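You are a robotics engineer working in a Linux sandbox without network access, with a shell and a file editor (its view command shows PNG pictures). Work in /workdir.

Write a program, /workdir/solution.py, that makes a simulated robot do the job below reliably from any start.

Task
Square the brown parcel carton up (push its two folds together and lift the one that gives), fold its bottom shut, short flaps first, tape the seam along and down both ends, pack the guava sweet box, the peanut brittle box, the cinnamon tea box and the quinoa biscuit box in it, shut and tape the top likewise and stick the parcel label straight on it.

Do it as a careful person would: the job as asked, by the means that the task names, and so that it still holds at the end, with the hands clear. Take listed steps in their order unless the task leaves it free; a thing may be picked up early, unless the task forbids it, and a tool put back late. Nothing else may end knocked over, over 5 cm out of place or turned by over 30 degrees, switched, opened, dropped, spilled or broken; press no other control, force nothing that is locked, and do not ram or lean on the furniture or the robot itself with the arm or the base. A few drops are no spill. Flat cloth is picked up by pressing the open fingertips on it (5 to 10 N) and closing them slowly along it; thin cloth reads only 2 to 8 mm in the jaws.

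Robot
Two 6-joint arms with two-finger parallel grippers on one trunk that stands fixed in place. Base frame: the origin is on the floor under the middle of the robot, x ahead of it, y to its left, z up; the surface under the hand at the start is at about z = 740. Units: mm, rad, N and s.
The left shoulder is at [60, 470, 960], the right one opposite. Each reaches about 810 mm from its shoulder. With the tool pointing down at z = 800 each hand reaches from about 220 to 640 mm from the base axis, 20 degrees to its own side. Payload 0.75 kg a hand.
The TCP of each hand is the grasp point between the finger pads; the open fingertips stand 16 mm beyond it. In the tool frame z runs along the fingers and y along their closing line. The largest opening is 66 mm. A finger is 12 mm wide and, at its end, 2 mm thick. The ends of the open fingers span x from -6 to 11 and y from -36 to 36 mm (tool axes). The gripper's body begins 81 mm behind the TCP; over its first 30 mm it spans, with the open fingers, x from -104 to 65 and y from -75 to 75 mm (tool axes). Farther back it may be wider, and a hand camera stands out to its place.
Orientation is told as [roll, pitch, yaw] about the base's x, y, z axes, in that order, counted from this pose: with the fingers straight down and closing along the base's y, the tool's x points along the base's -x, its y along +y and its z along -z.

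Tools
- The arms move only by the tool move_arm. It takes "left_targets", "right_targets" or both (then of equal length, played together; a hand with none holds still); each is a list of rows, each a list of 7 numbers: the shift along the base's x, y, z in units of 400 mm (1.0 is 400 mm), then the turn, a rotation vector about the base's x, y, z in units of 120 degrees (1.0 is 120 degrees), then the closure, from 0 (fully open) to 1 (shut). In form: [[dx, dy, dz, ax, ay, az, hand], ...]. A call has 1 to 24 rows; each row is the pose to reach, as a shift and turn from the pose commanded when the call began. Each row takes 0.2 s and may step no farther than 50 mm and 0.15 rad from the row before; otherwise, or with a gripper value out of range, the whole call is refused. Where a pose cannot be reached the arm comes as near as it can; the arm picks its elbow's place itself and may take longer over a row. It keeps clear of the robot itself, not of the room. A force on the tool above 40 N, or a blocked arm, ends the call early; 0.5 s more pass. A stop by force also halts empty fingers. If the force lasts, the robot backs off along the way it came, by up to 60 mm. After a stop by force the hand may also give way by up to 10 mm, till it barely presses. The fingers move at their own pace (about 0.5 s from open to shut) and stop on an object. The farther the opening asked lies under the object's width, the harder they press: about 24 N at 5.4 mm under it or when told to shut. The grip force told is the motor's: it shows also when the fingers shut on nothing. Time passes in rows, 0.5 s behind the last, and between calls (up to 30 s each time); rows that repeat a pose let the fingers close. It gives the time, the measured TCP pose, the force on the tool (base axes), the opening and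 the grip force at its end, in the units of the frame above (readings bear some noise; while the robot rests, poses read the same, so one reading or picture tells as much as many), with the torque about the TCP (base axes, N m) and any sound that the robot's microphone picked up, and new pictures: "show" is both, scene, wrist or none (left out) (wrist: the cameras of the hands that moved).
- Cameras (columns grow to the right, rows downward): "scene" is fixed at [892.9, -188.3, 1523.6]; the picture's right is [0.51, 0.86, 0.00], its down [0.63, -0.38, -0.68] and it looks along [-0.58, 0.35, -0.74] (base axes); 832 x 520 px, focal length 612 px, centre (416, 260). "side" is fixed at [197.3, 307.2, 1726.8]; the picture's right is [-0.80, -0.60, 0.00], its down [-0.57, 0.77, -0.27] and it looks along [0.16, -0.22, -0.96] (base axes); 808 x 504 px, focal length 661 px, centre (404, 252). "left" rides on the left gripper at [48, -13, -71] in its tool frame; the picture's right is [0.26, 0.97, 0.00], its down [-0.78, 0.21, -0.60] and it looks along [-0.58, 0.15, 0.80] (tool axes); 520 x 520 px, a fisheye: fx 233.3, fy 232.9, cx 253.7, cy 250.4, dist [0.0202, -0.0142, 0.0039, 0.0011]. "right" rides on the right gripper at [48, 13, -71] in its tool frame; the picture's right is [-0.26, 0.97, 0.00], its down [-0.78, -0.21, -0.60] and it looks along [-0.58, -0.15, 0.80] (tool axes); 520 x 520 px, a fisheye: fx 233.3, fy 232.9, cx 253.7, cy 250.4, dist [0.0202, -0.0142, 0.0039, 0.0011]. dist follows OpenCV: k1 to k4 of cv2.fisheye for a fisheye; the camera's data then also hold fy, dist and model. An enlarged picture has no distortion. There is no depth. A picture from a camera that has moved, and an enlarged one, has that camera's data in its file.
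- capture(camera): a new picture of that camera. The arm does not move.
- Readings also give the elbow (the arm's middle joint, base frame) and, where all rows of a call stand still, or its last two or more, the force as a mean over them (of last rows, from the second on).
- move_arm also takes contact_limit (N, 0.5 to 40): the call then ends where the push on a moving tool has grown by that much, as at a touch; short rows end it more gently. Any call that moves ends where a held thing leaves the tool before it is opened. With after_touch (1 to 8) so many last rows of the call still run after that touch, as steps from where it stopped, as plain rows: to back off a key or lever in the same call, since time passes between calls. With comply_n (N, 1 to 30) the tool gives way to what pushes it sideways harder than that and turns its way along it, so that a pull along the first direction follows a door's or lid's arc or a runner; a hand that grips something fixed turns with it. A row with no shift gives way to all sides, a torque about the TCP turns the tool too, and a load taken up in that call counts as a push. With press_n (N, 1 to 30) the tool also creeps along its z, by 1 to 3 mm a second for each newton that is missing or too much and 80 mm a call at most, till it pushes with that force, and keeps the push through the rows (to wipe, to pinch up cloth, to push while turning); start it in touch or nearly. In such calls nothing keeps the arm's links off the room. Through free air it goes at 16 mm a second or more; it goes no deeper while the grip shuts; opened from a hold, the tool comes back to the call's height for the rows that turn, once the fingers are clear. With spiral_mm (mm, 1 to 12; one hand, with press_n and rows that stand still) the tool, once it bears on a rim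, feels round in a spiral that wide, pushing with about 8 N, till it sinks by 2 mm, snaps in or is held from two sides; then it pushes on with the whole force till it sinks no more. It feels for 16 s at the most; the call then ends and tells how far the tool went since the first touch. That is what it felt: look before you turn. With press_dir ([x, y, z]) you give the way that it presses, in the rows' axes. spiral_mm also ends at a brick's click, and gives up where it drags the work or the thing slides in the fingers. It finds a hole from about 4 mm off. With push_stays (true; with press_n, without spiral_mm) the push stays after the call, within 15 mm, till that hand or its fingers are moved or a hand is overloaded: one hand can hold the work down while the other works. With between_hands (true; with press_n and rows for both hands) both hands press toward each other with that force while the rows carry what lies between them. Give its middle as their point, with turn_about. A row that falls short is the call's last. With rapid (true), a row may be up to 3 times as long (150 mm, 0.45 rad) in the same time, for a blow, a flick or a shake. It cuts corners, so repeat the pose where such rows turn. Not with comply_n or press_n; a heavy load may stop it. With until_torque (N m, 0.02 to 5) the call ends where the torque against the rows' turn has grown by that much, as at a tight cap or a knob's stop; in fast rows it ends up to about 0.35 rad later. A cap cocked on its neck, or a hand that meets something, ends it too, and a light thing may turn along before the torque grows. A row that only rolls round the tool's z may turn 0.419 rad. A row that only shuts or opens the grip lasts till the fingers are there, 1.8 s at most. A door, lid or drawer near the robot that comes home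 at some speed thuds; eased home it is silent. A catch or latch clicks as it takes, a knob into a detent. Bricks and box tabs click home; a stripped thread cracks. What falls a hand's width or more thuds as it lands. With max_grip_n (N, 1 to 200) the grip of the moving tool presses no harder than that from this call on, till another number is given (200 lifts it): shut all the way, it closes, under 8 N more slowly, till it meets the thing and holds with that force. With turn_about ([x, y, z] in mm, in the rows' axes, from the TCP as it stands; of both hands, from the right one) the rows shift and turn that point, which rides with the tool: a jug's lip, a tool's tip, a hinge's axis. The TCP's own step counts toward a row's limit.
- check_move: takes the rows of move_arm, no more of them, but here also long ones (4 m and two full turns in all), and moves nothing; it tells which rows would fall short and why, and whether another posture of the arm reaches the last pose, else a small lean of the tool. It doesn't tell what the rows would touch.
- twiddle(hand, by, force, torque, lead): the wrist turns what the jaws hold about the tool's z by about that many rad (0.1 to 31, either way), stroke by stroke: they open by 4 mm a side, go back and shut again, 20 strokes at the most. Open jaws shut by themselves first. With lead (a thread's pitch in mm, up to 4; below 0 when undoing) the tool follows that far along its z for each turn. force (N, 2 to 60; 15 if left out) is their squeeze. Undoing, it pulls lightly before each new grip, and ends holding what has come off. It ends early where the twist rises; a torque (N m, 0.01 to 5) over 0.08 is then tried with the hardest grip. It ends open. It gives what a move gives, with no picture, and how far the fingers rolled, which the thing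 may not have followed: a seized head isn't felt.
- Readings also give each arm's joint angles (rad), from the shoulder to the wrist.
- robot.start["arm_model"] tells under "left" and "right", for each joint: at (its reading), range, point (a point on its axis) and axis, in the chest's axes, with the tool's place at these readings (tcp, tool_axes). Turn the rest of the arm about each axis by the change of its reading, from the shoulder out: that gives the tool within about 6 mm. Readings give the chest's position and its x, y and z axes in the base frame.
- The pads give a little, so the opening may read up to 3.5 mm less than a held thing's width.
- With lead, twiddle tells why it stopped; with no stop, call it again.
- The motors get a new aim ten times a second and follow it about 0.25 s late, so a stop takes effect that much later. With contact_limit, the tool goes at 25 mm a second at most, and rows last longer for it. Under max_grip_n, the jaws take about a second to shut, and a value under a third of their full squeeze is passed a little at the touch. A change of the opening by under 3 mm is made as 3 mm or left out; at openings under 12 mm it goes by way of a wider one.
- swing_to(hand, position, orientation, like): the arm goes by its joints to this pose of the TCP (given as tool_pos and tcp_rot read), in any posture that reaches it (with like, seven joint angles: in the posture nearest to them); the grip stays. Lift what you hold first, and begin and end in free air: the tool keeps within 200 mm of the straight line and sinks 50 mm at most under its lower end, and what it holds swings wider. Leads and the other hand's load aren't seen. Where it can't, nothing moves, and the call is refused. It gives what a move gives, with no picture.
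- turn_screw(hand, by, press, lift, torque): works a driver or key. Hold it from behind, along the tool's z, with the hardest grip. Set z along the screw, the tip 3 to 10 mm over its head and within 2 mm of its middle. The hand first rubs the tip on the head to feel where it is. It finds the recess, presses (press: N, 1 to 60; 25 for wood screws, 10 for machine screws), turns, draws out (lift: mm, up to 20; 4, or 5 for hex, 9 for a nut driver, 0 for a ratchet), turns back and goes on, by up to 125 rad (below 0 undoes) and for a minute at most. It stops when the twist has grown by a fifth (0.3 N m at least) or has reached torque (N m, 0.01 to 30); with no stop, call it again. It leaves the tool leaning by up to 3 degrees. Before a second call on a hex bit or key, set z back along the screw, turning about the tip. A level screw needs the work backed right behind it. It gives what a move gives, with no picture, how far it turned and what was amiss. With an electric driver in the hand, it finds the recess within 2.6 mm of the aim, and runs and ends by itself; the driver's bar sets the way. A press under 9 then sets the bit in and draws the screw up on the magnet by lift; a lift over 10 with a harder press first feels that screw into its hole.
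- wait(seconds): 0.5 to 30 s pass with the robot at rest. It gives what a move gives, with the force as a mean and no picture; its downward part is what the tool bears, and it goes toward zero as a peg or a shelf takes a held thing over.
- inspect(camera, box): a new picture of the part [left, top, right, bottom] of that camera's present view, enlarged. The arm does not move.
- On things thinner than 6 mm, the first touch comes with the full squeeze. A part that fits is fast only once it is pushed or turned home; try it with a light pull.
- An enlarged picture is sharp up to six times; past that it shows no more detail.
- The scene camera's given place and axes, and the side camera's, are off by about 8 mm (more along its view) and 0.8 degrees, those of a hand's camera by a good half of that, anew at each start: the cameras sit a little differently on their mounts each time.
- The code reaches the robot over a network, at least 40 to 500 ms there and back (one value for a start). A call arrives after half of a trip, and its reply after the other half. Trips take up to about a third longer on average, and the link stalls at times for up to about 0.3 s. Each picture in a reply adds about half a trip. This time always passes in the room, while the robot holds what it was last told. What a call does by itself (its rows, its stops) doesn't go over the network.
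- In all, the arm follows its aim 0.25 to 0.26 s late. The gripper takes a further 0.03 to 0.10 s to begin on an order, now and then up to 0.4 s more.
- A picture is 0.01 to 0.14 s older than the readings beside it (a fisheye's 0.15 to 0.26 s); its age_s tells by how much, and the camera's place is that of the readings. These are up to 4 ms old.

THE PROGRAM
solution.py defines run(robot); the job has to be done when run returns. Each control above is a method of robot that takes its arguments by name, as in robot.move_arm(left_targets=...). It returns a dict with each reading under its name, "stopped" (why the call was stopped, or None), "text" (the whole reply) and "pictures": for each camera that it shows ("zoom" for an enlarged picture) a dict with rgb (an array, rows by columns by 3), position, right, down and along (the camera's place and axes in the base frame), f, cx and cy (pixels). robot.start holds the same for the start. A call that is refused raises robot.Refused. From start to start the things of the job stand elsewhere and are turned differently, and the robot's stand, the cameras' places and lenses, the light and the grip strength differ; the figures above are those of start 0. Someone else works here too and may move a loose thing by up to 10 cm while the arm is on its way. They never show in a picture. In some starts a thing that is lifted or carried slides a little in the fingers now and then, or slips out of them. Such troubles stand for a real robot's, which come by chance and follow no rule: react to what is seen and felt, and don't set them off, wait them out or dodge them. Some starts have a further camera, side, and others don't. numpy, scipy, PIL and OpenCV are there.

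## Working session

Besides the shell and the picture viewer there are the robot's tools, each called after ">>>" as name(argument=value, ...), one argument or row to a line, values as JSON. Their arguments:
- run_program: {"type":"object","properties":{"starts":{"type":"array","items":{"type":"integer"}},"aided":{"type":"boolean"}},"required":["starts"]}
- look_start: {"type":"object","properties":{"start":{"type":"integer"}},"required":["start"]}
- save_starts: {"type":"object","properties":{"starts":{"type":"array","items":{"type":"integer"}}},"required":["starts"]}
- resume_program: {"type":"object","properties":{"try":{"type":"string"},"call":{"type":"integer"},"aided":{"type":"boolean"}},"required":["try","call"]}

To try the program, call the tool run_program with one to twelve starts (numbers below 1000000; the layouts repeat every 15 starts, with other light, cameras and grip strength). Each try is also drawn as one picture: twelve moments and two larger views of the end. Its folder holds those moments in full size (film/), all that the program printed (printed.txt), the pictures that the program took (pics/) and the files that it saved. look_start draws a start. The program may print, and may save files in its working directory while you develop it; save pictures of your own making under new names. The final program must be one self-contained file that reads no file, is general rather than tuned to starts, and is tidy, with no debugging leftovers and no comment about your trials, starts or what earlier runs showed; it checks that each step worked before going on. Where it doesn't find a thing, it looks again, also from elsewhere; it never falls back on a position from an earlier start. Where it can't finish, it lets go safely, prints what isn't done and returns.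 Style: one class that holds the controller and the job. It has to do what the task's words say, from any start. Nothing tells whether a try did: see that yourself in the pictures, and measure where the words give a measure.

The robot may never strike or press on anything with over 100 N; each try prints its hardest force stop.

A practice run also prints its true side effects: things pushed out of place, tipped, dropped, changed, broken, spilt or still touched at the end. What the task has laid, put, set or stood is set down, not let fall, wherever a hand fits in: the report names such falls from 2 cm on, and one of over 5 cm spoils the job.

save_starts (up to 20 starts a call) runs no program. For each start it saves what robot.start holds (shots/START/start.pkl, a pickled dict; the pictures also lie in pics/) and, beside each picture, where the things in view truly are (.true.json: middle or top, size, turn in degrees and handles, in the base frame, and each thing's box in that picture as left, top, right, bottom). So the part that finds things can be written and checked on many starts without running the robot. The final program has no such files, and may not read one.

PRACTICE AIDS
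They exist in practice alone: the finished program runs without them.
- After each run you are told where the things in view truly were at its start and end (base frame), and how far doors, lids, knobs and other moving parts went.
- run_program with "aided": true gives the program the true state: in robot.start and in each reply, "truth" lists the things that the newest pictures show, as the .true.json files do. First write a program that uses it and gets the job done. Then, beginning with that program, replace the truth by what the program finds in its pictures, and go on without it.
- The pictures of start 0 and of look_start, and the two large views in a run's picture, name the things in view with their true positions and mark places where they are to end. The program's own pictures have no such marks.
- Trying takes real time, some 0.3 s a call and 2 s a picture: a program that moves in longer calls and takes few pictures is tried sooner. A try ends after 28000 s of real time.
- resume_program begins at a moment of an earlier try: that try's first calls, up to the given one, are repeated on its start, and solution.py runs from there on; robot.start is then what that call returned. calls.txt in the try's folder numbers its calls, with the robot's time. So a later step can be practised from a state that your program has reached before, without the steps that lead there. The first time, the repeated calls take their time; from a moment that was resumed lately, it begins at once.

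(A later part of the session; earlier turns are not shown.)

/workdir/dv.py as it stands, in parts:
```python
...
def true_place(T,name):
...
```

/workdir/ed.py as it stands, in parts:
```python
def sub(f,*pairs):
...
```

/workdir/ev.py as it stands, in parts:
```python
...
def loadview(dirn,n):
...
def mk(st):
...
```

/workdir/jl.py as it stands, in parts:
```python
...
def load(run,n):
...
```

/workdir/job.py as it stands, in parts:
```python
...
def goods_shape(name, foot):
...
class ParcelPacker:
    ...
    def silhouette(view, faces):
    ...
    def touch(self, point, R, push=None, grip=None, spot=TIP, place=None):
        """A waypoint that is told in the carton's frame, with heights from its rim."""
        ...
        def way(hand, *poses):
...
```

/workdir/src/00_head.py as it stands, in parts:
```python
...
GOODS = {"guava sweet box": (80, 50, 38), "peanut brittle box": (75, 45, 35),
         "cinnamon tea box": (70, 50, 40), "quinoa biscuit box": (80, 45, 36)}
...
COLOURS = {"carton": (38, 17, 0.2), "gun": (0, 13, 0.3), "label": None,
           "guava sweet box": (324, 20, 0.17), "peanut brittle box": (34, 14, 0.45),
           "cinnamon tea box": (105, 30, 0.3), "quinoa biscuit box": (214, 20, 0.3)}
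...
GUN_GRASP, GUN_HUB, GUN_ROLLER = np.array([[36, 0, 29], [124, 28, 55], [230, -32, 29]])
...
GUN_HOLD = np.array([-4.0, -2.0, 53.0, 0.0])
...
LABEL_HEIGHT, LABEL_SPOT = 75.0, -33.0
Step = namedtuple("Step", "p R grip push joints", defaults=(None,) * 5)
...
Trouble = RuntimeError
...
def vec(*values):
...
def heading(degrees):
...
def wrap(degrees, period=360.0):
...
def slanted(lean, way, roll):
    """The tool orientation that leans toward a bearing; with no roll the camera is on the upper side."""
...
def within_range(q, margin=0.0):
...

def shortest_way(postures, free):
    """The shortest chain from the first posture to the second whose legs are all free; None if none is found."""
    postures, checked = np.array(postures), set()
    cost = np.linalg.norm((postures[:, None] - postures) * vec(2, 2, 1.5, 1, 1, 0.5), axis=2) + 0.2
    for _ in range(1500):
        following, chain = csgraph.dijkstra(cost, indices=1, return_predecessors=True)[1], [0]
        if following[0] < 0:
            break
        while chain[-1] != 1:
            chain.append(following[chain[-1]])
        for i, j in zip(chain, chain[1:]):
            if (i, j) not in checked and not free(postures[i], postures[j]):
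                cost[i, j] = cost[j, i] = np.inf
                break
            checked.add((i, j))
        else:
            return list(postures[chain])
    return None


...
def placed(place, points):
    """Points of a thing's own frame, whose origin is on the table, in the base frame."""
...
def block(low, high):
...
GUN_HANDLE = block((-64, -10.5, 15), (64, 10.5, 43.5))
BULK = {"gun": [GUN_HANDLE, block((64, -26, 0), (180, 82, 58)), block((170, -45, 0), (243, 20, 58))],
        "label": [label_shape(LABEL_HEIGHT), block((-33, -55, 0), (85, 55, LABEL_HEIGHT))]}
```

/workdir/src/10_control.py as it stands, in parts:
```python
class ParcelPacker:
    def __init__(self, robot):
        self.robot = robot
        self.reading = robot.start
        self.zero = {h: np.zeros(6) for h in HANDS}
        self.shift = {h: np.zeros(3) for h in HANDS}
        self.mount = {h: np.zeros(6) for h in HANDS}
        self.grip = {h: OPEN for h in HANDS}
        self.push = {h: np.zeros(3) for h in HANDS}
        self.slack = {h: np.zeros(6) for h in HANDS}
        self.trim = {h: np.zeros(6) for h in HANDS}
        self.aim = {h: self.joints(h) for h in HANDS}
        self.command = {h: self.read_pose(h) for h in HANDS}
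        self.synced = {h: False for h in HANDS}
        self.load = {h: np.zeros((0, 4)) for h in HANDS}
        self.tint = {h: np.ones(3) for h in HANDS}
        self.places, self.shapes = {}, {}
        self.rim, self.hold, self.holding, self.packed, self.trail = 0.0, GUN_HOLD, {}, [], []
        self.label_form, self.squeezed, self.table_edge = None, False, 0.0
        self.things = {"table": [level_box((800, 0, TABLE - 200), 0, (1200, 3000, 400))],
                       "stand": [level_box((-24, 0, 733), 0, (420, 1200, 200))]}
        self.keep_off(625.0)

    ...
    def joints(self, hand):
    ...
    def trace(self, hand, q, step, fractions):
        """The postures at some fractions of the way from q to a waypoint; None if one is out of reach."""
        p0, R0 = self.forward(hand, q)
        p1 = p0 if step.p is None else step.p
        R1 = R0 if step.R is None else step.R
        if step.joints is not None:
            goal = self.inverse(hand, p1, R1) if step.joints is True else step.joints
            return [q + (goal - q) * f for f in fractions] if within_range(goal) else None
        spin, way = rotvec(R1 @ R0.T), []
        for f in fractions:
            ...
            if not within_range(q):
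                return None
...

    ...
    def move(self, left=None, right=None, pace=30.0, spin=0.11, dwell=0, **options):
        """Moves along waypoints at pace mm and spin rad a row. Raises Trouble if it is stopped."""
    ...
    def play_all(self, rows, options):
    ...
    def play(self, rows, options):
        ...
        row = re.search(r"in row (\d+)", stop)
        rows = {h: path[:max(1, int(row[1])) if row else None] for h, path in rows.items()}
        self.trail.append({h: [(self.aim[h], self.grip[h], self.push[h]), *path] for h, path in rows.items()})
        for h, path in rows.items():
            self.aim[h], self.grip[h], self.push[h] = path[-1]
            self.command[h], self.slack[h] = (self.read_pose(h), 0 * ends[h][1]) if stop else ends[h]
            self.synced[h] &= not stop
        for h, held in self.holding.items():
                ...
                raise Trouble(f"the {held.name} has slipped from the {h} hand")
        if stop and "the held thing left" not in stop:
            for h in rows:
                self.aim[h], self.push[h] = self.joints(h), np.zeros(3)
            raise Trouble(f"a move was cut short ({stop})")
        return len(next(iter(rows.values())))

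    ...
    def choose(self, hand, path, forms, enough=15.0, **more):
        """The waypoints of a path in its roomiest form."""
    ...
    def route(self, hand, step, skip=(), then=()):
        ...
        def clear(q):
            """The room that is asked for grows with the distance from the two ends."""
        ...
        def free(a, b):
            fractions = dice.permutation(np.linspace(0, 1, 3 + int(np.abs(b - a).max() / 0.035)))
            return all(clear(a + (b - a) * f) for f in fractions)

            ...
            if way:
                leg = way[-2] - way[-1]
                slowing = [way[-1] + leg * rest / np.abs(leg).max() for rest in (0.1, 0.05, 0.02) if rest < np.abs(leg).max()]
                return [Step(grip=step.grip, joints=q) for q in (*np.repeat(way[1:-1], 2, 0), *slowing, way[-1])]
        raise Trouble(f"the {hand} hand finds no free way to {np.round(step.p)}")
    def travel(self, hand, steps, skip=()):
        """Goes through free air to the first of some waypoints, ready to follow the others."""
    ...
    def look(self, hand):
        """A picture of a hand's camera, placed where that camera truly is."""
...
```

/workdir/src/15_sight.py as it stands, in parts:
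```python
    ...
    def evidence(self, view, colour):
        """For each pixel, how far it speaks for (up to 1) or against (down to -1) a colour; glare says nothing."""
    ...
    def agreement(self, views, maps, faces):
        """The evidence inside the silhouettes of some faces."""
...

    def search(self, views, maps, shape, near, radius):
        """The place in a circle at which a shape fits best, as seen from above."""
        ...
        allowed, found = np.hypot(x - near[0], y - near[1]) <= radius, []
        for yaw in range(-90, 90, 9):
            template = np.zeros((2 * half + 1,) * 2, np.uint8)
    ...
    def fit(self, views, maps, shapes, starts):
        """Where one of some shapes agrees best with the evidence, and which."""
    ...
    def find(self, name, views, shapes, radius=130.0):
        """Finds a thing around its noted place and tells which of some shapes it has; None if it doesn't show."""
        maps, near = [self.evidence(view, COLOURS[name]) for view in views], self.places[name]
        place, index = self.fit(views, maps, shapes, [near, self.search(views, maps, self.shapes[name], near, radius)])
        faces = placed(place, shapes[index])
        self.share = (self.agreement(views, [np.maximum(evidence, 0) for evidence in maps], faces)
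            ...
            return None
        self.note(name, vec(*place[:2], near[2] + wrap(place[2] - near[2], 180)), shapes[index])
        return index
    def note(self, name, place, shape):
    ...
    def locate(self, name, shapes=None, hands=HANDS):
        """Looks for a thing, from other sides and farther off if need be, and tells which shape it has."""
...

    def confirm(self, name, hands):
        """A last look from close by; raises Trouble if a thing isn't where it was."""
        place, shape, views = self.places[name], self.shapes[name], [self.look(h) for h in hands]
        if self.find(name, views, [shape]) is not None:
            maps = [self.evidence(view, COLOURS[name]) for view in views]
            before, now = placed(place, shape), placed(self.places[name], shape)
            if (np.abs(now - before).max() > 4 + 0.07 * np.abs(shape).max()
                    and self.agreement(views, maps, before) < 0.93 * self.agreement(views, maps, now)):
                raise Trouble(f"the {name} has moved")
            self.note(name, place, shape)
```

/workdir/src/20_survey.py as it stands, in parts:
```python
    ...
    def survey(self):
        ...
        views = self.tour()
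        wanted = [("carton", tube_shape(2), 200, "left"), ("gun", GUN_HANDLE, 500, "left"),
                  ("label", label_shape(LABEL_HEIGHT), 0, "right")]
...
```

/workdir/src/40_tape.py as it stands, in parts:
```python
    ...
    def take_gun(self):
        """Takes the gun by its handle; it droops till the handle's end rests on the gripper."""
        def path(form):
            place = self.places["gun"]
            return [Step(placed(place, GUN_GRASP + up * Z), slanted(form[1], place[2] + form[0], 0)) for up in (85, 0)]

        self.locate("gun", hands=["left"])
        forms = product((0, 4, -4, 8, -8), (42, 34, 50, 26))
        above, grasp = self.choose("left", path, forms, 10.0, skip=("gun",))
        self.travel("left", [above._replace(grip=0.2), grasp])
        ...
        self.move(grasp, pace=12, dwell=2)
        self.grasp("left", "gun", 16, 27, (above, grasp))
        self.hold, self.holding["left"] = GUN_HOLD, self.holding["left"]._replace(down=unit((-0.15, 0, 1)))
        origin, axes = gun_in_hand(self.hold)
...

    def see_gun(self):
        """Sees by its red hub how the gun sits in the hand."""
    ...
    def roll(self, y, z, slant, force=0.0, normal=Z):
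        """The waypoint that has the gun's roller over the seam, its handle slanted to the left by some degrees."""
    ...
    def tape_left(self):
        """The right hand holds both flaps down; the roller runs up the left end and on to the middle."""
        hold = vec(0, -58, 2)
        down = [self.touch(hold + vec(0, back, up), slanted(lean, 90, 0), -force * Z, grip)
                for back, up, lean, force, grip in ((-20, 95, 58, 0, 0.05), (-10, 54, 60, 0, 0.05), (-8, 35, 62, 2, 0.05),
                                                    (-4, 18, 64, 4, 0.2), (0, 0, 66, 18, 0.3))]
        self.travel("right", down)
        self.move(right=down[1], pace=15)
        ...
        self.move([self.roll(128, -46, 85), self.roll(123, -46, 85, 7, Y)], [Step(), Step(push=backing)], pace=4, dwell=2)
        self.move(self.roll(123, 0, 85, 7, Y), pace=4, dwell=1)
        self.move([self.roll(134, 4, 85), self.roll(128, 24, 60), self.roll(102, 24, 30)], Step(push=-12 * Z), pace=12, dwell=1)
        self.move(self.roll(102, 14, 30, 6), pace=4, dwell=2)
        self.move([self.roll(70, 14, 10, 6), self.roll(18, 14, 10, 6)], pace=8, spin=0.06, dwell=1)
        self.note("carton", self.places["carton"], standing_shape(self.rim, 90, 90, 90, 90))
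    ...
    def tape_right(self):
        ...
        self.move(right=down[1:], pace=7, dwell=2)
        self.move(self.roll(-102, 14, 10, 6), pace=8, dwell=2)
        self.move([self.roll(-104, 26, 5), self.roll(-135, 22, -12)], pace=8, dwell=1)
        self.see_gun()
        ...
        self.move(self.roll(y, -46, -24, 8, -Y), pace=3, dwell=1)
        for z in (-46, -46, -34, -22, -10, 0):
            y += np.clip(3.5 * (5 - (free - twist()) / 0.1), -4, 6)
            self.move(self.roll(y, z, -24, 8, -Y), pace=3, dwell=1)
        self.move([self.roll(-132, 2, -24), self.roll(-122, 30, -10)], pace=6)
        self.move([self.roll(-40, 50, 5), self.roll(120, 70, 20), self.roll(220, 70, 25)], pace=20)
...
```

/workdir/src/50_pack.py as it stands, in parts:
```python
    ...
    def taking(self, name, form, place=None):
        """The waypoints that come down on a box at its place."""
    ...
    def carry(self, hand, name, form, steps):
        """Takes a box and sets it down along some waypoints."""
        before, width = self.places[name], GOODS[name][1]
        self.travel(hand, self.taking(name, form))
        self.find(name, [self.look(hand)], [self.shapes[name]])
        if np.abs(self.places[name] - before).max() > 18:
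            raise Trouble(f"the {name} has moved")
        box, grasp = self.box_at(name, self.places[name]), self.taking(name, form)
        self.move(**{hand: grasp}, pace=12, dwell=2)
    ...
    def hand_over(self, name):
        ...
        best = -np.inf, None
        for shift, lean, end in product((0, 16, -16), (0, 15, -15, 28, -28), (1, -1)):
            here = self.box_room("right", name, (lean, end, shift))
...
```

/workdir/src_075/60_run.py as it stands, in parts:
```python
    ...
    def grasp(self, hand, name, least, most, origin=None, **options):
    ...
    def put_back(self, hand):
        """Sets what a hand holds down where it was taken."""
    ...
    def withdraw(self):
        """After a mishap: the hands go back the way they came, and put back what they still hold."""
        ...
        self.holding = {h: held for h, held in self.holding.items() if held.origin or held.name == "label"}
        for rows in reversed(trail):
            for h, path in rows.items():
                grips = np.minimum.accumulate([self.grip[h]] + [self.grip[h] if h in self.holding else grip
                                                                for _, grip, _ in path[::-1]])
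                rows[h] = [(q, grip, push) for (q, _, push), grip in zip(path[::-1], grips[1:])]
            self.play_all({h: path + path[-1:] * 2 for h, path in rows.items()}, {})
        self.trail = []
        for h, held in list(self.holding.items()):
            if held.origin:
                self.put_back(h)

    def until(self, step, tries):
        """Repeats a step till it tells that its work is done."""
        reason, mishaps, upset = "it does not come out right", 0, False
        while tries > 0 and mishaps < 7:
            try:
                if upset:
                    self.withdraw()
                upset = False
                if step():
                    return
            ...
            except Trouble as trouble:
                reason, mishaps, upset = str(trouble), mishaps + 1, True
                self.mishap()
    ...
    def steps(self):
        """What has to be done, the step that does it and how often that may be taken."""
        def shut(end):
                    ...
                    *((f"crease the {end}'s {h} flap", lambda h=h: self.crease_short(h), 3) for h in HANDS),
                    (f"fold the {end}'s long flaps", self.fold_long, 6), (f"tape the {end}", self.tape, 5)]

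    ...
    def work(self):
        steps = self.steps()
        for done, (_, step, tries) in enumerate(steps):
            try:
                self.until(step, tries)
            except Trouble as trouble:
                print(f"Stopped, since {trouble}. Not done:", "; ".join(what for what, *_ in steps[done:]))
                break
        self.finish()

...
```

```bash
cd /workdir; for k in 16 20 22 25 27 29; do echo "--- $k"; grep -B2 -E "TROUBLE|FAILED|END" runs/075_start$k/log.txt | cut -c1-200 | head -40; done
```

```text
--- 16
 421   hold [ 6.  -4.8 47.6 -2.8] 9474 handle [-1.5  1.6 -3.1] centre [ 5.3  3.3 -0.8]
 435 !! stopped in row 19 (left hand): the held thing left the tool; the commanded pose is now the measured one
 435 TROUBLE the gun has slipped from the left hand [('tape', 1339), ('put_back', 1589), ('travel', 655)]
 443 TROUBLE a move was cut short (out of reach) [('tape', 1332), ('taped', 1269), ('locate', 894)]
--
 484   hold [ 2.5 -6.  47.5 -3. ] 8924 handle [-1.2  1.4 -3.9] centre [ 5.4  4.  -0.9]
 497 !! stopped in row 10 (left hand): the held thing left the tool; the commanded pose is now the measured one
 497 TROUBLE the gun has slipped from the left hand [('tape', 1339), ('put_back', 1589), ('travel', 655)]
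 503 TROUBLE a move was cut short (out of reach) [('tape', 1332), ('taped', 1269), ('locate', 894)]
--
 517   loca gun None [466.5 571.7  28. ] moved [0. 0. 0.] err [-21.8 229.2  74. ] q44 s0 
 519   loca gun 0 [475.5 306.7 -50. ] moved [   9. -265.  -78.] err [-12.8 -35.8  -4. ] q61 s48 
 519 TROUBLE the left hand has no room for its next move [('tape', 1334), ('take_gun', 1298), ('choose', 609)]
--
 527   tape False 3 7 73 75
 530   loca gun 0 [457.2 324.  -48.5] moved [-18.2  17.2   1.5] err [-31.1 -18.6  -2.5] q81 s82 
 530 TROUBLE the left hand has no room for its next move [('tape', 1334), ('take_gun', 1298), ('choose', 609)]
--
 538   tape False 1 8 74 73
 541   loca gun 0 [456.2 324.  -48. ] moved [-1.   0.   0.5] err [-32.1 -18.6  -2. ] q78 s83 
 541 TROUBLE the left hand has no room for its next move [('tape', 1334), ('take_gun', 1298), ('choose', 609)]
 541 FAILED tape the bottom the left hand has no room for its next move
 543 END stage 7 t=1322
--- 20
  63   conf carton 0 [408.1 296.2 -32.5] moved [-4.  -0.5  0.5] err [-5.1  2.5  0.2] q72 s98 wall 2/2 b:0,-0,0,-1 t:0,-0,?,0
  71 !! stopped in row 7 (right hand): the force on the tool passed its limit at 40 N (the readings are from after the stop); the commanded pose is now the measured one
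  71 TROUBLE a move was cut short (stopped in row 7 (right hand): the force on the tool passed its limit at 40 N (the readings are from after the stop); the commanded pose is now the measured one) [('
--
 152   folds [197.2 145.6 -71.4] 55 (0, 0)
 157   conf carton None [197.2 145.6 -71.4] moved [0. 0. 0.] err [  3.2  21.9 -12.9] q30 s91 wall 11/11 b:0,?,0,-0 t:0,0,0,0
 158 TROUBLE the right hand has come down on something [('square', 985), ('push_folds', 87), ('push_folds', 1048)]
--
 168   loca carton None [197.2 145.6 -71.4] moved [0. 0. 0.] err [  2.9  21.6 -11.5] q33 s86 wall 6/? b:0,?,0,-0 t:-0,1,0,-0
 172   loca carton None [197.2 145.6 -71.4] moved [0. 0. 0.] err [  2.9  21.6 -11.5] q41 s92 wall 6/? b:0,?,0,-0 t:-0,1,0,-0
 172 TROUBLE the carton cannot be found [('square', 963), ('locate', 898)]
--
 180   loca carton None [197.2 145.6 -71.4] moved [0. 0. 0.] err [  2.7  21.6 -11.4] q29 s83 wall 6/? b:0,?,0,-0 t:-0,1,0,-0
 184   loca carton None [197.2 145.6 -71.4] moved [0. 0. 0.] err [  2.7  21.7 -11.4] q38 s91 wall 6/? b:0,?,0,-0 t:-0,1,0,-0
 184 TROUBLE the carton cannot be found [('square', 963), ('locate', 898)]
--
 192   loca carton None [197.2 145.6 -71.4] moved [0. 0. 0.] err [  2.5  21.6 -11.4] q29 s87 wall 6/? b:0,?,0,-0 t:-0,1,0,-0
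 196   loca carton None [197.2 145.6 -71.4] moved [0. 0. 0.] err [  2.2  21.7 -11.4] q39 s92 wall 6/? b:0,?,0,-0 t:-0,1,0,-0
 196 TROUBLE the carton cannot be found [('square', 963), ('locate', 898)]
--
 204   loca carton None [197.2 145.6 -71.4] moved [0. 0. 0.] err [  2.2  21.7 -11.4] q38 s93 wall 6/? b:0,?,0,-0 t:-0,1,0,-0
 208   loca carton None [197.2 145.6 -71.4] moved [0. 0. 0.] err [  2.   21.7 -11.4] q39 s91 wall 6/? b:0,?,0,-0 t:-0,1,0,-0
 208 TROUBLE the carton cannot be found [('square', 963), ('locate', 898)]
--
 216   loca carton None [197.2 145.6 -71.4] moved [0. 0. 0.] err [  2.   21.7 -11.4] q36 s93 wall 6/? b:0,?,0,-0 t:-0,1,0,-0
 220   loca carton None [197.2 145.6 -71.4] moved [0. 0. 0.] err [  2.   21.7 -11.4] q40 s90 wall 6/? b:0,?,0,-0 t:-0,1,0,-0
 220 TROUBLE the carton cannot be found [('square', 963), ('locate', 898)]
 220 FAILED square the carton the carton cannot be found
 223 END stage 1 t=534
--- 22
 252   conf gun 0 [360.  562.8   0.2] moved [0.8 0.5 0.6] err [-1.5 -1.2  0.2] q92 s97 
 258   hold [ 3.5 -3.4 48.9 -1.1] 8519 handle [-2.6 -1.8 -4.5] centre [ 3.8  0.9 -1.1]
 258 TROUBLE the right hand cannot reach [ 410.  177. 1020.] [('tape', 1337), ('tape_left', 1353), ('travel', 655)]
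--
 402   carr guava  0 [381.2  69.2 100.6] moved [-0.8 -0.2 -0.8] err [-1.8 -1.8 -0.4] q79 s97 
 406 !! stopped in row 5 (left hand): the held thing left the tool; the commanded pose is now the measured one
 406 TROUBLE the guava sweet box has slipped from the left hand [('<lambda>', 1645), ('pack', 1460), ('carry', 1438)]
--
 511   carr quinoa 0 [ 321.  -129.2   72.5] moved [1.  1.5 0.5] err [-1.   0.8  0.5] q89 s90 
 515 !! stopped in row 5 (right hand): the held thing left the tool; the commanded pose is now the measured one
 515 TROUBLE the quinoa biscuit box has slipped from the right hand [('<lambda>', 1645), ('pack', 1457), ('hand_over', 1481)]
--
 672   hold [ 6.5 -4.6 48.8 -1.4] 8755 handle [-2.7 -1.2 -4.9] centre [ 4.1  0.1 -2.3]
 686 !! stopped in row 15 (left hand): the held thing left the tool; the commanded pose is now the measured one
 686 TROUBLE the gun has slipped from the left hand [('tape', 1339), ('put_back', 1589), ('travel', 655)]
--
 703   loca carton 0 [413.  261.  -12.8] moved [-0.2  0.5  0.1] err [-0.2 -0.   0. ] q65 s96 wall 88/88 b:?,90,90,90 t:90,90,90,90
 706   loca label 0 [525.5 -69.8  10.2] moved [2.  2.  1.1] err [-0.5  1.2  1.2] q70 s65 
 708 TROUBLE a move was cut short (out of reach) [('stick_label', 1528), ('take_label', 1515), ('travel', 655)]
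--
 742   loca carton 0 [411.5 258.5 -12.8] moved [-1.2 -2.5 -0.1] err [ 0.   0.6 -0.1] q66 s93 wall 88/88 b:?,?,90,90 t:90,90,90,90
 767   loca carton 0 [411.5 258.5 -13.1] moved [ 0.   0.  -0.4] err [-0.   0.7 -0.5] q66 s93 wall 88/88 b:?,90,90,90 t:90,90,90,90
 770 END stage 20 t=1785
--- 25
 294   carr guava  0 [415.2 -48.5 -85. ] moved [0.5 2.  0.4] err [0.2 1.5 0. ] q93 s76 
 301 !! stopped in row 6 (left hand): the force on the tool passed its limit at 40 N (the readings are from after the stop); the commanded pose is now the measured one
 301 TROUBLE a move was cut short (stopped in row 6 (left hand): the force on the tool passed its limit at 40 N (the readings are from after the stop); the commanded pose is now the measured one) [('<
--
 641   loca carton 0 [412.2 262.8 -12.2] moved [-1.2 -2.   0.1] err [ 0.1  3.3 -0.6] q74 s96 wall 89/89 b:90,?,90,90 t:90,90,90,90
 666   loca carton 0 [411.8 261.8 -12.1] moved [-0.5 -1.   0.1] err [-0.6  2.3 -0.3] q73 s96 wall 89/89 b:90,?,90,90 t:90,90,90,90
 669 END stage 20 t=1799
--- 27
 332   loca carton 0 [398.5 268.8  -2. ] moved [-0.5  0.   0.2] err [-3.7 -0.4 -0.5] q70 s98 wall 89/89 b:90,90,90,90 t:0,-0,-0,?
 337   conf carton 0 [372.5 252.8 -27. ] moved [-26. -16. -25.] err [-29.5 -16.5 -25.5] q71 s95 wall 89/89 b:?,90,90,? t:0,-0,-0,1
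 337 TROUBLE the carton has moved [('<lambda>', 1644), ('stand_up', 1092), ('confirm', 908)]
 342   loca carton 0 [401.2 269.8  -1. ] moved [28.8 17.  26. ] err [-0.7  0.6  0.5] q71 s98 wall 89/89 b:90,90,90,? t:0,-0,-0,1
 347   conf carton 0 [361.8 250.8 -30.5] moved [-39.5 -19.  -29.5] err [-40.3 -18.5 -29. ] q73 s96 wall 89/89 b:?,90,90,? t:0,-0,-0,1
 347 TROUBLE the carton has moved [('<lambda>', 1644), ('stand_up', 1092), ('confirm', 908)]
--
 697   loca carton 0 [412.  258.2 -13.4] moved [ 0.2 -2.2  0. ] err [-0.2 -0.7 -0.6] q69 s89 wall 88/88 b:90,?,?,90 t:90,90,90,90
 722   loca carton 0 [411.5 257.8 -12.4] moved [-0.5 -0.5  1. ] err [-0.9 -1.2  0.4] q68 s90 wall 88/88 b:90,?,?,90 t:90,90,90,90
 725 END stage 20 t=1795
--- 29
 300   conf gun 0 [392.2 550.8   4. ] moved [-1.8 -0.8  0. ] err [-0.6 -0.3  0. ] q91 s96 
 306   hold [ 0.5  0.8 56.2 -0.5] 7104 handle [-7.  -1.3  0.7] centre [0.4 0.5 2.6]
 306 TROUBLE the right hand cannot reach [ 411.  178. 1020.] [('tape', 1337), ('tape_left', 1353), ('travel', 655)]
--
 328   conf gun 0 [393.  552.    3.2] moved [-0.5 -1.   0.2] err [-1.5 -0.5  0.2] q92 s96 
 334   hold [-2.2  1.1 55.8 -0.6] 6928 handle [-7.5 -1.8  2. ] centre [-1.   0.7  3.5]
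 334 TROUBLE the right hand cannot reach [ 410.  178. 1020.] [('tape', 1337), ('tape_left', 1353), ('travel', 655)]
--
 356   conf gun 0 [393.5 553.2   2.2] moved [-2.  -1.   0.2] err [-1.6 -0.7  0.2] q91 s96 
 362   hold [ 0.5  0.5 56.2 -0.8] 7084 handle [-6.3 -1.6  0.5] centre [0.2 0.7 2.2]
 362 TROUBLE the right hand cannot reach [ 410.  178. 1020.] [('tape', 1337), ('tape_left', 1353), ('travel', 655)]
--
 385   conf gun 0 [394.5 555.8   2.4] moved [-1.  -1.5  0.4] err [-1.6 -0.2  0.4] q92 s96 
 391   hold [-2.5  3.  55.  -0.4] 7001 handle [-8.8 -1.6  5. ] centre [-2.2  0.2  4. ]
 391 TROUBLE the right hand cannot reach [ 409.  177. 1020.] [('tape', 1337), ('tape_left', 1353), ('travel', 655)]
--
 414   conf gun 0 [393.5 558.8   1.9] moved [ 0.  -0.5 -0.1] err [-1.6  0.8 -0.1] q92 s96 
 420   hold [-1.5  1.  56.  -0.6] 6960 handle [-6.8 -1.2  2. ] centre [-0.2  0.9  2.3]
 420 TROUBLE the right hand cannot reach [ 410.  177. 1020.] [('tape', 1337), ('tape_left', 1353), ('travel', 655)]
--
 442   conf gun 0 [394.  558.8   2. ] moved [-0.8 -1.   0.2] err [-1.1  0.8  0. ] q92 s96 
 449   hold [ 1.  -0.1 57.  -1. ] 6999 handle [-5.4 -1.9 -0.4] centre [1.8 1.  2.4]
 449 TROUBLE the right hand cannot reach [ 409.  178. 1020.] [('tape', 1337), ('tape_left', 1353), ('travel', 655)]
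--
 472   conf gun 0 [391.8 559.    1.6] moved [-2.2 -1.   0.2] err [-3.4  1.  -0.4] q89 s96 
 479   hold [-1.   0.  56.  -0.5] 6955 handle [-7.3 -1.1  1.3] centre [0.2 0.3 2.2]
 479 TROUBLE the right hand cannot reach [ 410.  177. 1020.] [('tape', 1337), ('tape_left', 1353), ('travel', 655)]
 479 FAILED tape the bottom the right hand cannot reach [ 410.  177. 1020.]
 490 END stage 7 t=1228
```

```bash
cd /workdir; cat ed.py; cat > /tmp/e1.py <<'EOF'
import sys; sys.path.insert(0,'/workdir')
from ed import sub
sub('00_head.py','''def shortest_way(''','''def joint_way(a, b, fractions):
    """Postures on the way from one to another; the two rolls pause where the wrist is nearly straight."""
    grid, shares = np.linspace(0, 1, 41), np.outer(fractions, np.ones(6))
    progress = np.cumsum(np.clip((np.abs(a[4] + (b[4] - a[4]) * grid) - 0.15) / 0.1, 0.02, 1))
    shares[:, 3] = shares[:, 5] = np.interp(fractions, grid, (progress - progress[0]) / np.ptp(progress))
    return list(a + (b - a) * shares)


def shortest_way(''')
sub('10_control.py','''return [q + (goal - q) * f for f in fractions] if within_range(goal) else None''','''return joint_way(q, goal, fractions) if within_range(goal) else None''',
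'''            return all(clear(a + (b - a) * f) for f in fractions)''','''            return all(map(clear, joint_way(a, b, fractions)))''',
'''                leg = way[-2] - way[-1]
                slowing = [way[-1] + leg * rest / np.abs(leg).max() for rest in (0.1, 0.05, 0.02) if rest < np.abs(leg).max()]
''','''                leg = np.abs(way[-2] - way[-1]).max()
                slowing = joint_way(*way[-2:], [1 - rest / leg for rest in (0.1, 0.05, 0.02) if rest < leg])
''',
'''        rows = {h: path[:max(1, int(row[1])) if row else None] for h, path in rows.items()}
''','''        rows = {h: path[:max(1, int(row[1])) if row else None] for h, path in rows.items()}
        jammed = bool(stop) and "the held thing left" not in stop
        if jammed:
            reached = sum(np.abs([q - self.joints(h) for q, *_ in path]).sum(1) for h, path in rows.items()).argmin()
            rows = {h: [*path[:reached], (self.joints(h), path[-1][1], 0 * Z)] for h, path in rows.items()}
''',
'''        if stop and "the held thing left" not in stop:
            for h in rows:
                self.aim[h], self.push[h] = self.joints(h), np.zeros(3)
''','''        if jammed:
''',
'''        self.label_form, self.squeezed, self.table_edge = None, False, 0.0
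''','''        self.label_form, self.squeezed, self.table_edge = None, False, 0.0
        self.gun_home, self.doubt, self.upset = None, np.zeros(4), False
''')
sub('15_sight.py','''    def confirm(self, name, hands):
        """A last look from close by; raises Trouble if a thing isn't where it was."""
        place, shape, views = self.places[name], self.shapes[name], [self.look(h) for h in hands]
        if self.find(name, views, [shape]) is not None:
            maps = [self.evidence(view, COLOURS[name]) for view in views]
            before, now = placed(place, shape), placed(self.places[name], shape)
            if (np.abs(now - before).max() > 4 + 0.07 * np.abs(shape).max()
                    and self.agreement(views, maps, before) < 0.93 * self.agreement(views, maps, now)):
                raise Trouble(f"the {name} has moved")
            self.note(name, place, shape)
''','''    def confirm(self, name, hands):
        """A last look from close by, which tells a thing's place. Raises Trouble if it seems to have moved,
        unless it seemed just so before and has been found in the old place since."""
        place, shape, views = self.places[name], self.shapes[name], [self.look(h) for h in hands]
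        lost, seen = self.find(name, views, [shape]) is None, self.places[name]
        before, now = placed(place, shape), placed(seen, shape)
        if not lost and np.abs(now - before).max() <= 4 + 0.07 * np.abs(shape).max():
            self.note(name, place, shape)
            return seen
        maps = [self.evidence(view, COLOURS[name]) for view in views]
        if lost or self.agreement(views, maps, before) < 0.93 * self.agreement(views, maps, now):
            last, self.doubt = self.doubt, np.r_[place[:2], seen[:2]]
            if np.any(np.abs(self.doubt - last) > vec(6, 6, 20, 20)):
                raise Trouble(f"the {name} seems to have moved")
        self.note(name, place, shape)
        return place
''',
'''    def search(self, views, maps, shape, near, radius):''','''    def search(self, views, maps, shape, near, radius, period):''',
'''for yaw in range(-90, 90, 9):''','''for yaw in range(-90, period - 90, 9):''',
'''        place, index = self.fit(views, maps, shapes, [near, self.search(views, maps, self.shapes[name], near, radius)])
''','''        period = 360 if name == "gun" else 180
        place, index = self.fit(views, maps, shapes, [near, self.search(views, maps, self.shapes[name], near, radius, period)])
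''','''near[2] + wrap(place[2] - near[2], 180))''','''near[2] + wrap(place[2] - near[2], period))''')
sub('00_head.py','''BULK = {''','''GUN_DISC = np.array([[GUN_HUB + 37.5 * heading(degrees) for degrees in range(0, 360, 15)]])
GUN_SHAPE = np.vstack([GUN_HANDLE, GUN_DISC])
BULK = {''','''block((-33, -55, 0), (85, 55, LABEL_HEIGHT))''','''block((-37, -59, 0), (89, 59, LABEL_HEIGHT + 2))''')
sub('20_survey.py','("gun", GUN_HANDLE, 500','("gun", GUN_SHAPE, 500')
sub('60_run.py','''        for rows in reversed(trail):
            for h, path in rows.items():
                grips = np.minimum.accumulate([self.grip[h]] + [self.grip[h] if h in self.holding else grip
                                                                for _, grip, _ in path[::-1]])
                rows[h] = [(q, grip, push) for (q, _, push), grip in zip(path[::-1], grips[1:])]
            self.play_all({h: path + path[-1:] * 2 for h, path in rows.items()}, {})
        self.trail = []
''','''        for rows in reversed(trail):
            for h, path in rows.items():
                grips = np.minimum.accumulate([self.grip[h]] + [self.grip[h] if h in self.holding else grip
                                                                for _, grip, _ in path[::-1]])
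                rows[h] = [(q, grip, push) for (q, _, push), grip in zip(path[::-1], grips[1:])]
            try:
                self.play_all({h: path + path[-1:] * 2 for h, path in rows.items()}, {})
            finally:
                self.trail = []
''','''        reason, mishaps, upset = "it does not come out right", 0, False
''','''        reason, mishaps = "it does not come out right", 0
''','''                if upset:
                    self.withdraw()
                upset = False
''','''                if self.upset:
                    self.withdraw()
                self.upset = False
''','''reason, mishaps, upset = str(trouble)''','''reason, mishaps, self.upset = str(trouble)''',
'''(f"tape the {end}", self.tape, 5)]''','''(f"tape the {end}", self.tape, 5),
                    ("put the tape gun back", self.gun_back, 3)]''',
'''        for done, (_, step, tries) in enumerate(steps):
            try:
                self.until(step, tries)
            except Trouble as trouble:
                print(f"Stopped, since {trouble}. Not done:", "; ".join(what for what, *_ in steps[done:]))
                break
''','''        for done, (what, step, tries) in enumerate(steps):
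            try:
                self.until(step, tries)
            except Trouble as trouble:
                print(f"Could not {what}, since {trouble}.")
                if step != self.gun_back:
                    print("Not done:", "; ".join(what for what, *_ in steps[done:]))
                    break
''')
sub('40_tape.py','''            return [Step(placed(place, GUN_GRASP + up * Z), slanted(form[1], place[2] + form[0], 0)) for up in (85, 0)]
''','''            lift = 50 + 194 * np.sin(np.radians(GUN_HOLD[2] - min(form[1], 42)))
            return [Step(placed(place, GUN_GRASP + up * Z), slanted(form[1], place[2] + form[0], 0)) for up in (lift, 0)]
''','''        forms = product((0, 4, -4, 8, -8), (42, 34, 50, 26))
''','''        forms = [*product((0, 4, -4, 8, -8), (42, 34, 50, 26)), *product((0, 8, -8), (14, 0, -14))]
''','''        self.grasp("left", "gun", 16, 27, (above, grasp))
''','''        self.gun_home = self.gun_home or (self.places["gun"], (above, grasp))
        self.grasp("left", "gun", 16, 27, self.gun_home[1])
        self.places["gun"] = self.gun_home[0]
''','''    def see_gun(self):''','''    def gun_back(self):
        """Tells whether the gun lies where it was first taken from; brings it there if not."""
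        self.locate("gun", hands=["left"])
        if np.linalg.norm((self.places["gun"] - self.gun_home[0]) * vec(1, 1, 2)) < 35:
            return True
        self.take_gun()
        self.put_back("left")
        return False

    def see_gun(self):''',
'''        hold = vec(0, -58, 2)
        down = [self.touch(hold + vec(0, back, up), slanted(lean, 90, 0), -force * Z, grip)
                for back, up, lean, force, grip in ((-20, 95, 58, 0, 0.05), (-10, 54, 60, 0, 0.05), (-8, 35, 62, 2, 0.05),
                                                    (-4, 18, 64, 4, 0.2), (0, 0, 66, 18, 0.3))]
''','''        def path(way):
            return [self.touch(vec(0, y, z), slanted(lean, way, 0), -force * Z, grip)
                    for y, z, lean, force, grip in ((-103, 97, 58, 0, 0.05), (-76, 56, 60, 0, 0.05), (-66, 37, 62, 2, 0.05),
                                                    (-62, 20, 64, 4, 0.2), (-58, 2, 66, 18, 0.3))]

        down = self.choose("right", path, (90, 82, 74, 65), 4.0, skip=("carton", "left"))
''','''self.move(self.roll(123, 0, 85, 7, Y), pace=4, dwell=1)
        self.move([self.roll(134, 4, 85)''','''self.move(self.roll(123, 7, 85, 7, Y), pace=4, dwell=1)
        self.move([self.roll(134, 10, 85)''',
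'''[self.roll(70, 14, 10, 6), self.roll(18, 14, 10, 6)]''','''[self.roll(70, 14, 10, 9), self.roll(18, 14, 10, 9)]''',
'''self.move(self.roll(-102, 14, 10, 6), pace=8, dwell=2)
        self.move([self.roll(-104, 26, 5), self.roll(-135, 22, -12)]''','''self.move(self.roll(-112, 14, 10, 9), pace=8, dwell=2)
        self.move([self.roll(-112, 26, 5), self.roll(-135, 22, -12)]''',
'''(-46, -46, -34, -22, -10, 0):''','''(-46, -46, -34, -22, -10, 0, 7):''','''[self.roll(-132, 2, -24), self.roll(-122, 30, -10)]''','''[self.roll(-132, 9, -24), self.roll(-122, 32, -10)]''')
sub('50_pack.py','''        before, width = self.places[name], GOODS[name][1]
        self.travel(hand, self.taking(name, form))
        self.find(name, [self.look(hand)], [self.shapes[name]])
        if np.abs(self.places[name] - before).max() > 18:
            raise Trouble(f"the {name} has moved")
''','''        width = GOODS[name][1]
        self.travel(hand, self.taking(name, form))
        self.note(name, self.confirm(name, [hand]), self.shapes[name])
''','product((0, 16, -16), (0, 15','product((0, 16, -16, 22, -22), (0, 15')
EOF
python3 /tmp/e1.py && python3 build.py; grep -n "^\(29[89]\|30[0-3]\) " runs/075_start25/moves.txt | cut -c1-200; cat t24.py t31.py
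```

```text
def sub(f,*pairs):
    f='/workdir/src/'+f if '/' not in f else f
    s=open(f).read()
    for a,b in zip(pairs[::2],pairs[1::2]):
        assert s.count(a)==1,(f,a,s.count(a))
        s=s.replace(a,b)
    open(f,'w').write(s)
227:298 travel 655 | l [ 199.1 -191.   103.9] lag [-0.2  2.2 -4. ] F [ 6.  -3.7 -4.8] w 49.4 
228:299 travel 655 | l [ 22.9  38.7 132.6] lag [-2.6 -0.3 -3.6] F [ 4.5 -1.8 -2.1] w 49.4 
229:300 carry 1439 | l [ 51.5  34.9 -35.4] lag [15.  -3.8 21.2] F [-10.    0.7  23.6] w 49.4 
230:301 carry 1440 | l [ 56.2  35.4 -37. ] lag [0. 0. 0.] F [-0.1 -0.1  0.8] w 49.4 
231:302 withdraw 1609 | l [ 39.4  38.  -52.1] lag [ 3.5 -0.9  4.6] F [0.1 1.  0.5] w 49.4 
232:303 withdraw 1609 | l [42.2 37.1 51.6] lag [ 4.9 -1.7  6.5] F [ 2.1 -0.5 -5.2] w 49.4 
from ev import *
outs=[]
for i,f in enumerate(sys.argv[1:]):
    d,name,views,shapes,radius,T,who=loadfind(f); old=d.places[name].copy()
    maps=[d.evidence(v,COLOURS[name]) for v in views]
    ParcelPacker.find(d,name,views,shapes,radius)
    overlay(d,views,placed(d.places[name],d.shapes[name]),f'v/o{i}.png',maps,placed(old,shapes[0])); outs.append(f'v/o{i}.png')
    print(old,d.places[name],d.agreement(views,maps,placed(old,shapes[0])),d.agreement(views,maps,placed(d.places[name],shapes[0])))
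os.system('python3 mont.py v/m.png 1 1000 '+' '.join(outs))
import pickle,cv2,numpy as np,sys
ims=[]
for f in sys.argv[1:]:
    v=pickle.load(open(f,'rb')); ims.append(cv2.imdecode(v[1],1))
n=min(3,len(ims))
while len(ims)%n: ims.append(0*ims[0])
cv2.imwrite('v/m.png',np.vstack([np.hstack(ims[i:i+n]) for i in range(0,len(ims),n)]))
```

```bash
cd /workdir; grep -h "carry 1439" runs/075_start*/moves.txt | sed 's/ F .*//' | awk '{$1="";$2="";$3="";print}' | grep "| l" | cut -c1-80; sed -n '/== 9/,/== 11/p' runs/075_start25/log.txt | cut -c1-160; cat ev.py
```

```text
   | l [ 50.2 35.4 -35.3] lag [13.7 -3.3 21.2]
   | l [ 32.2 -38.9 -60.8] lag [-2.2 0. -0.3]
   | l [ 40.8 38.3 -53.6] lag [ 5. -0.7 3. ]
   | l [ 35. -39.8 -60.4] lag [ 0.6 -0.8 0. ]
   | l [-34.2 39.5 -54. ] lag [0.8 0.6 0.9]
   | l [-34. -39.7 -61.5] lag [ 0.1 -0.8 -2. ]
   | l [ 35.3 38.3 -55.4] lag [-0.5 -0.6 1.4]
   | l [ 34.3 -38.5 -61.1] lag [-0.1 0.4 -0.7]
   | l [-34.9 40.2 -54.7] lag [0. 1.2 0.2]
   | l [-33.1 -38.9 -58.5] lag [0.8 0.1 1. ]
   | l [ 51.5 34.9 -35.4] lag [15. -3.8 21.2]
   | l [ 35.7 37.4 -53.9] lag [-0.1 -1.5 2.8]
   | l [ 33.7 -37.8 -60.7] lag [-0.8 1.1 -0.3]
   | l [-35.3 39.2 -57.7] lag [-0.3 0.3 -2.8]
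   | l [-34.4 -40.7 -57. ] lag [-0.3 -1.7 2.5]
   | l [ 37.8 37.1 -55.9] lag [ 2. -1.8 0.8]
   | l [ 34.1 -37.7 -60.6] lag [-0.3 1.2 -0.2]
   | l [-33.2 38.9 -53.4] lag [1.7 0. 1.5]
   | l [-34.6 -39.2 -59.4] lag [-0.4 -0.3 0.1]
   | l [ 34.5 37.7 -55.1] lag [-1.3 -1.2 1.6]
   | l [ 33.8 -39.7 -59.5] lag [-0.5 -0.8 0.9]
   | l [-35.9 38.7 -54.8] lag [-1.1 -0.2 0.2]
   | l [-35. -40.2 -58.7] lag [-0.9 -1.2 0.8]
 266 == 9 stand it upright t=701/842
 270   loca carton 0 [416.  269.8  -9.9] moved [ 0.8  0.2 -0.4] err [-1.   2.2  0.4] q68 s97 wall 89/89 b:90,?,90,90 t:0,-0,0,1
 275   conf carton 0 [406.8 276.8 -14.6] moved [-9.2  7.  -4.8] err [-10.2   9.2  -4.3] q65 s95 wall 89/89 b:90,90,90,90 t:0,-0,0,1
 287   loca carton 1 [430.5 328.5 -10.9] moved [0.5 0.5 1.1] err [-0.5  1.   0.4] q69 s98 wall 89/89 b:?,90,?,90 t:0,-0,1,1
 287 == 10 pack the guava sweet box t=752/887
 290   loca guava  0 [414.8 -50.5 -85.4] moved [ 0.  -0.5  0. ] err [-0.2 -0.5 -0.4] q89 s71 
 294   carr guava  0 [415.2 -48.5 -85. ] moved [0.5 2.  0.4] err [0.2 1.5 0. ] q93 s76 
 301 !! stopped in row 6 (left hand): the force on the tool passed its limit at 40 N (the readings are from after the stop); the commanded pose is now the measu
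 301 TROUBLE a move was cut short (stopped in row 6 (left hand): the force on the tool passed its limit at 40 N (the readings are from after the stop); the comm
 315   loca guava  0 [413.5 -50.8 -85.6] moved [-1.8 -2.2 -0.6] err [-0.5 -0.8  0.4] q87 s86 
 319   carr guava  0 [414.8 -48.8 -85.8] moved [ 1.2  2.  -0.1] err [0.8 1.2 0.2] q93 s70 
 330 == 11 pack the peanut brittle box t=898/1033
"""offline re-evaluation of recorded finds"""
from dv import *
import lay
def loadview(dirn,n):
    v,png,st,T=pickle.load(open(f'{dirn}/view{n:04d}.pkl','rb')); v['rgb']=cv2.imdecode(png,1)[...,::-1].copy(); return v,st,T
def mk(st):
    d=ParcelPacker(lay.Fake(0)); d.__dict__.update({k:v for k,v in st.items()}); return d
def loadfind(f):
    name,ns,shapes,radius,st,T,who=pickle.load(open(f,'rb')); d=mk(st)
    return d,name,[d.place(loadview(os.path.dirname(f),n)[0]) for n in ns],shapes,radius,T,who
def overlay(d,views,faces,out,maps=None,truth=None):
    ims=[]
    for i,v in enumerate(views):
        im=v['rgb'][...,::-1].copy()
        for F,c in((truth,(255,0,0)),(faces,(0,255,0))):
            if F is not None: cv2.drawContours(im,cv2.findContours(d.silhouette(v,F),cv2.RETR_LIST,cv2.CHAIN_APPROX_NONE)[0],-1,c,1)
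        ims.append(im)
        if maps: ims.append(cv2.cvtColor((127+127*maps[i]).astype(np.uint8),cv2.COLOR_GRAY2BGR))
    cv2.imwrite(out,np.hstack(ims))
def jl(dn):
    f=open(dn+'/jl.pkl','rb'); L=[]
    while True:
        try: L.append(pickle.load(f))
        except EOFError: return L
def laststate(dn,before=9999):
    n=max(int(f[-8:-4]) for f in glob.glob(dn+'/view*.pkl') if int(f[-8:-4])<=before); return mk(loadview(dn,n)[1])
```

```bash
cd /workdir; for k in 23 26; do grep -E "== 1[1-4]" runs/075_start$k/log.txt | awk -v k=$k '{printf "runs/075_start%s/view%04d.pkl ",k,$1}'; done > /tmp/f.txt; cat /tmp/f.txt; python3 - <<'EOF'
import pickle,cv2,numpy as np
ims=[cv2.resize(cv2.imdecode(pickle.load(open(f,'rb'))[1],1),(400,400)) for f in open('/tmp/f.txt').read().split()]
cv2.imwrite('/workdir/v/m.png',np.vstack([np.hstack(ims[i:i+4]) for i in (0,4)]))
EOF
```

```text
runs/075_start23/view0503.pkl runs/075_start23/view0540.pkl runs/075_start23/view0577.pkl runs/075_start23/view0614.pkl runs/075_start26/view0311.pkl runs/075_start26/view0350.pkl runs/075_start26/view0387.pkl runs/075_start26/view0425.pkl 
```

View /workdir/v/m.png

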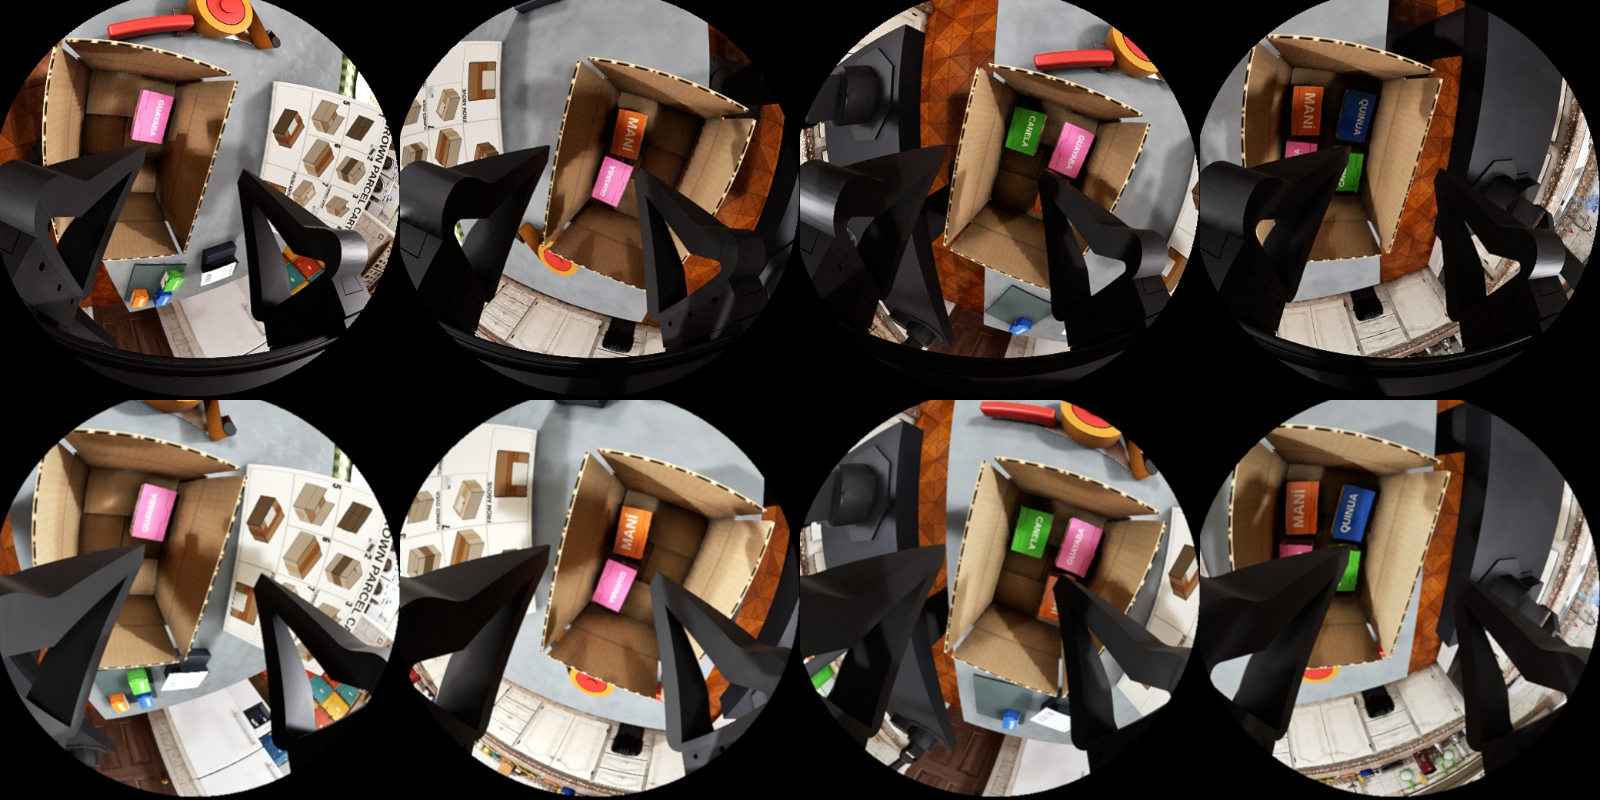

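```bash
cd /workdir; cat > t43.py <<'EOF'
from ev import *
import re
for dn in sorted(glob.glob('runs/07[0-9]_start*')):
    if not os.path.exists(dn+'/log.txt'): continue
    for l in open(dn+'/log.txt'):
        m=re.match(r' *(\d+) == (1[1-4]) ',l)
        if not m or not os.path.exists(f'{dn}/view{int(m[1]):04d}.pkl'): continue
        v,st,T=loadview(dn,int(m[1])); d=mk(st); v=d.place(v); i=int(m[2])-11; name=list(GOODS)[i]
        far,left=list(product((1,-1),(1,-1)))[i]; c=d.places['carton']
        d.note(name,(*placed(c,vec(44*far,48*left,0))[:2],c[2]+90),goods_shape(name,CARTON_FLOOR))
        e=d.evidence(v,COLOURS[name]); F=placed(d.places[name],d.shapes[name]); mask=d.silhouette(v,F[-1:])
        hsv=cv2.cvtColor((v['rgb']/d.tint['left']).astype(np.float32),cv2.COLOR_RGB2HSV)[mask>0]
        r=d.find(name,[v],[d.shapes[name]]); t=true_place(T,name)
        print(dn[5:],name[:5],'mean %.2f'%e[mask>0].mean(),np.round(np.median(hsv,0)*vec(1,100,1)),r,'q%.2f s%.2f'%(d.quality,d.share),None if t is None else (d.places[name]-t)[:2])
EOF
python3 t43.py
```

```text
075_start17 guava mean 0.73 [332.  44. 228.] 0 q0.86 s0.83 [ 0.4 -1.1]
075_start17 peanu mean -0.23 [ 20.  82. 154.] 0 q0.49 s0.92 [ 60.8 -58.3]
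075_start22 guava mean 0.70 [333.  42. 246.] 0 q0.85 s0.88 [ 1.9 -2.4]
075_start22 peanu mean -0.01 [ 20.  80. 186.] 0 q0.53 s0.92 [ 72.2 -15.2]
075_start22 cinna mean 0.80 [102.  74. 156.] 0 q0.89 s0.90 [-2.4 -0.4]
075_start22 quino mean 0.40 [221.  67. 100.] 0 q0.83 s0.79 [-4.8 -0.7]
075_start23 guava mean 0.56 [327.  45. 247.] 0 q0.86 s0.89 [ 1.  -0.6]
075_start23 peanu mean -0.29 [ 18.  86. 104.] None q0.36 s0.90 [ 9.1 -6. ]
075_start23 cinna mean 0.92 [102.  82. 105.] 0 q0.87 s0.92 [-3.3 -0.4]
075_start23 quino mean 0.52 [222.  76.  51.] 0 q0.77 s0.77 [-4.2  1.4]
075_start25 guava mean 0.23 [329.  31. 270.] 0 q0.89 s0.66 [ 1.  -1.2]
075_start25 peanu mean -0.33 [ 18.  70. 197.] None q0.23 s0.93 [ 7.  -1.1]
075_start25 cinna mean 0.83 [102.  75. 152.] 0 q0.90 s0.91 [-1.3 -0.6]
075_start25 quino mean 0.47 [221.  65. 111.] 0 q0.87 s0.77 [-2.7  1.4]
075_start26 guava mean 0.69 [333.  41. 255.] 0 q0.87 s0.89 [ 3.7 -2.2]
075_start26 peanu mean 0.03 [ 22.  77. 189.] 0 q0.47 s0.93 [ 72.4 -23. ]
075_start26 cinna mean 0.74 [101.  76. 132.] 0 q0.91 s0.92 [-1.  -0.3]
075_start26 quino mean 0.50 [221.  73. 106.] 0 q0.82 s0.80 [-2.9  2.1]
075_start27 guava mean 0.57 [336.  42. 239.] 0 q0.83 s0.87 [ 1.9 -0.7]
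075_start27 peanu mean -0.34 [ 17.  85. 112.] 0 q0.51 s0.92 [ 68.9 -33.5]
075_start27 cinna mean 0.84 [104.  78. 112.] 0 q0.87 s0.91 [-0.9 -1. ]
075_start27 quino mean 0.50 [221.  72.  83.] 0 q0.82 s0.80 [-3.9  0.1]
```

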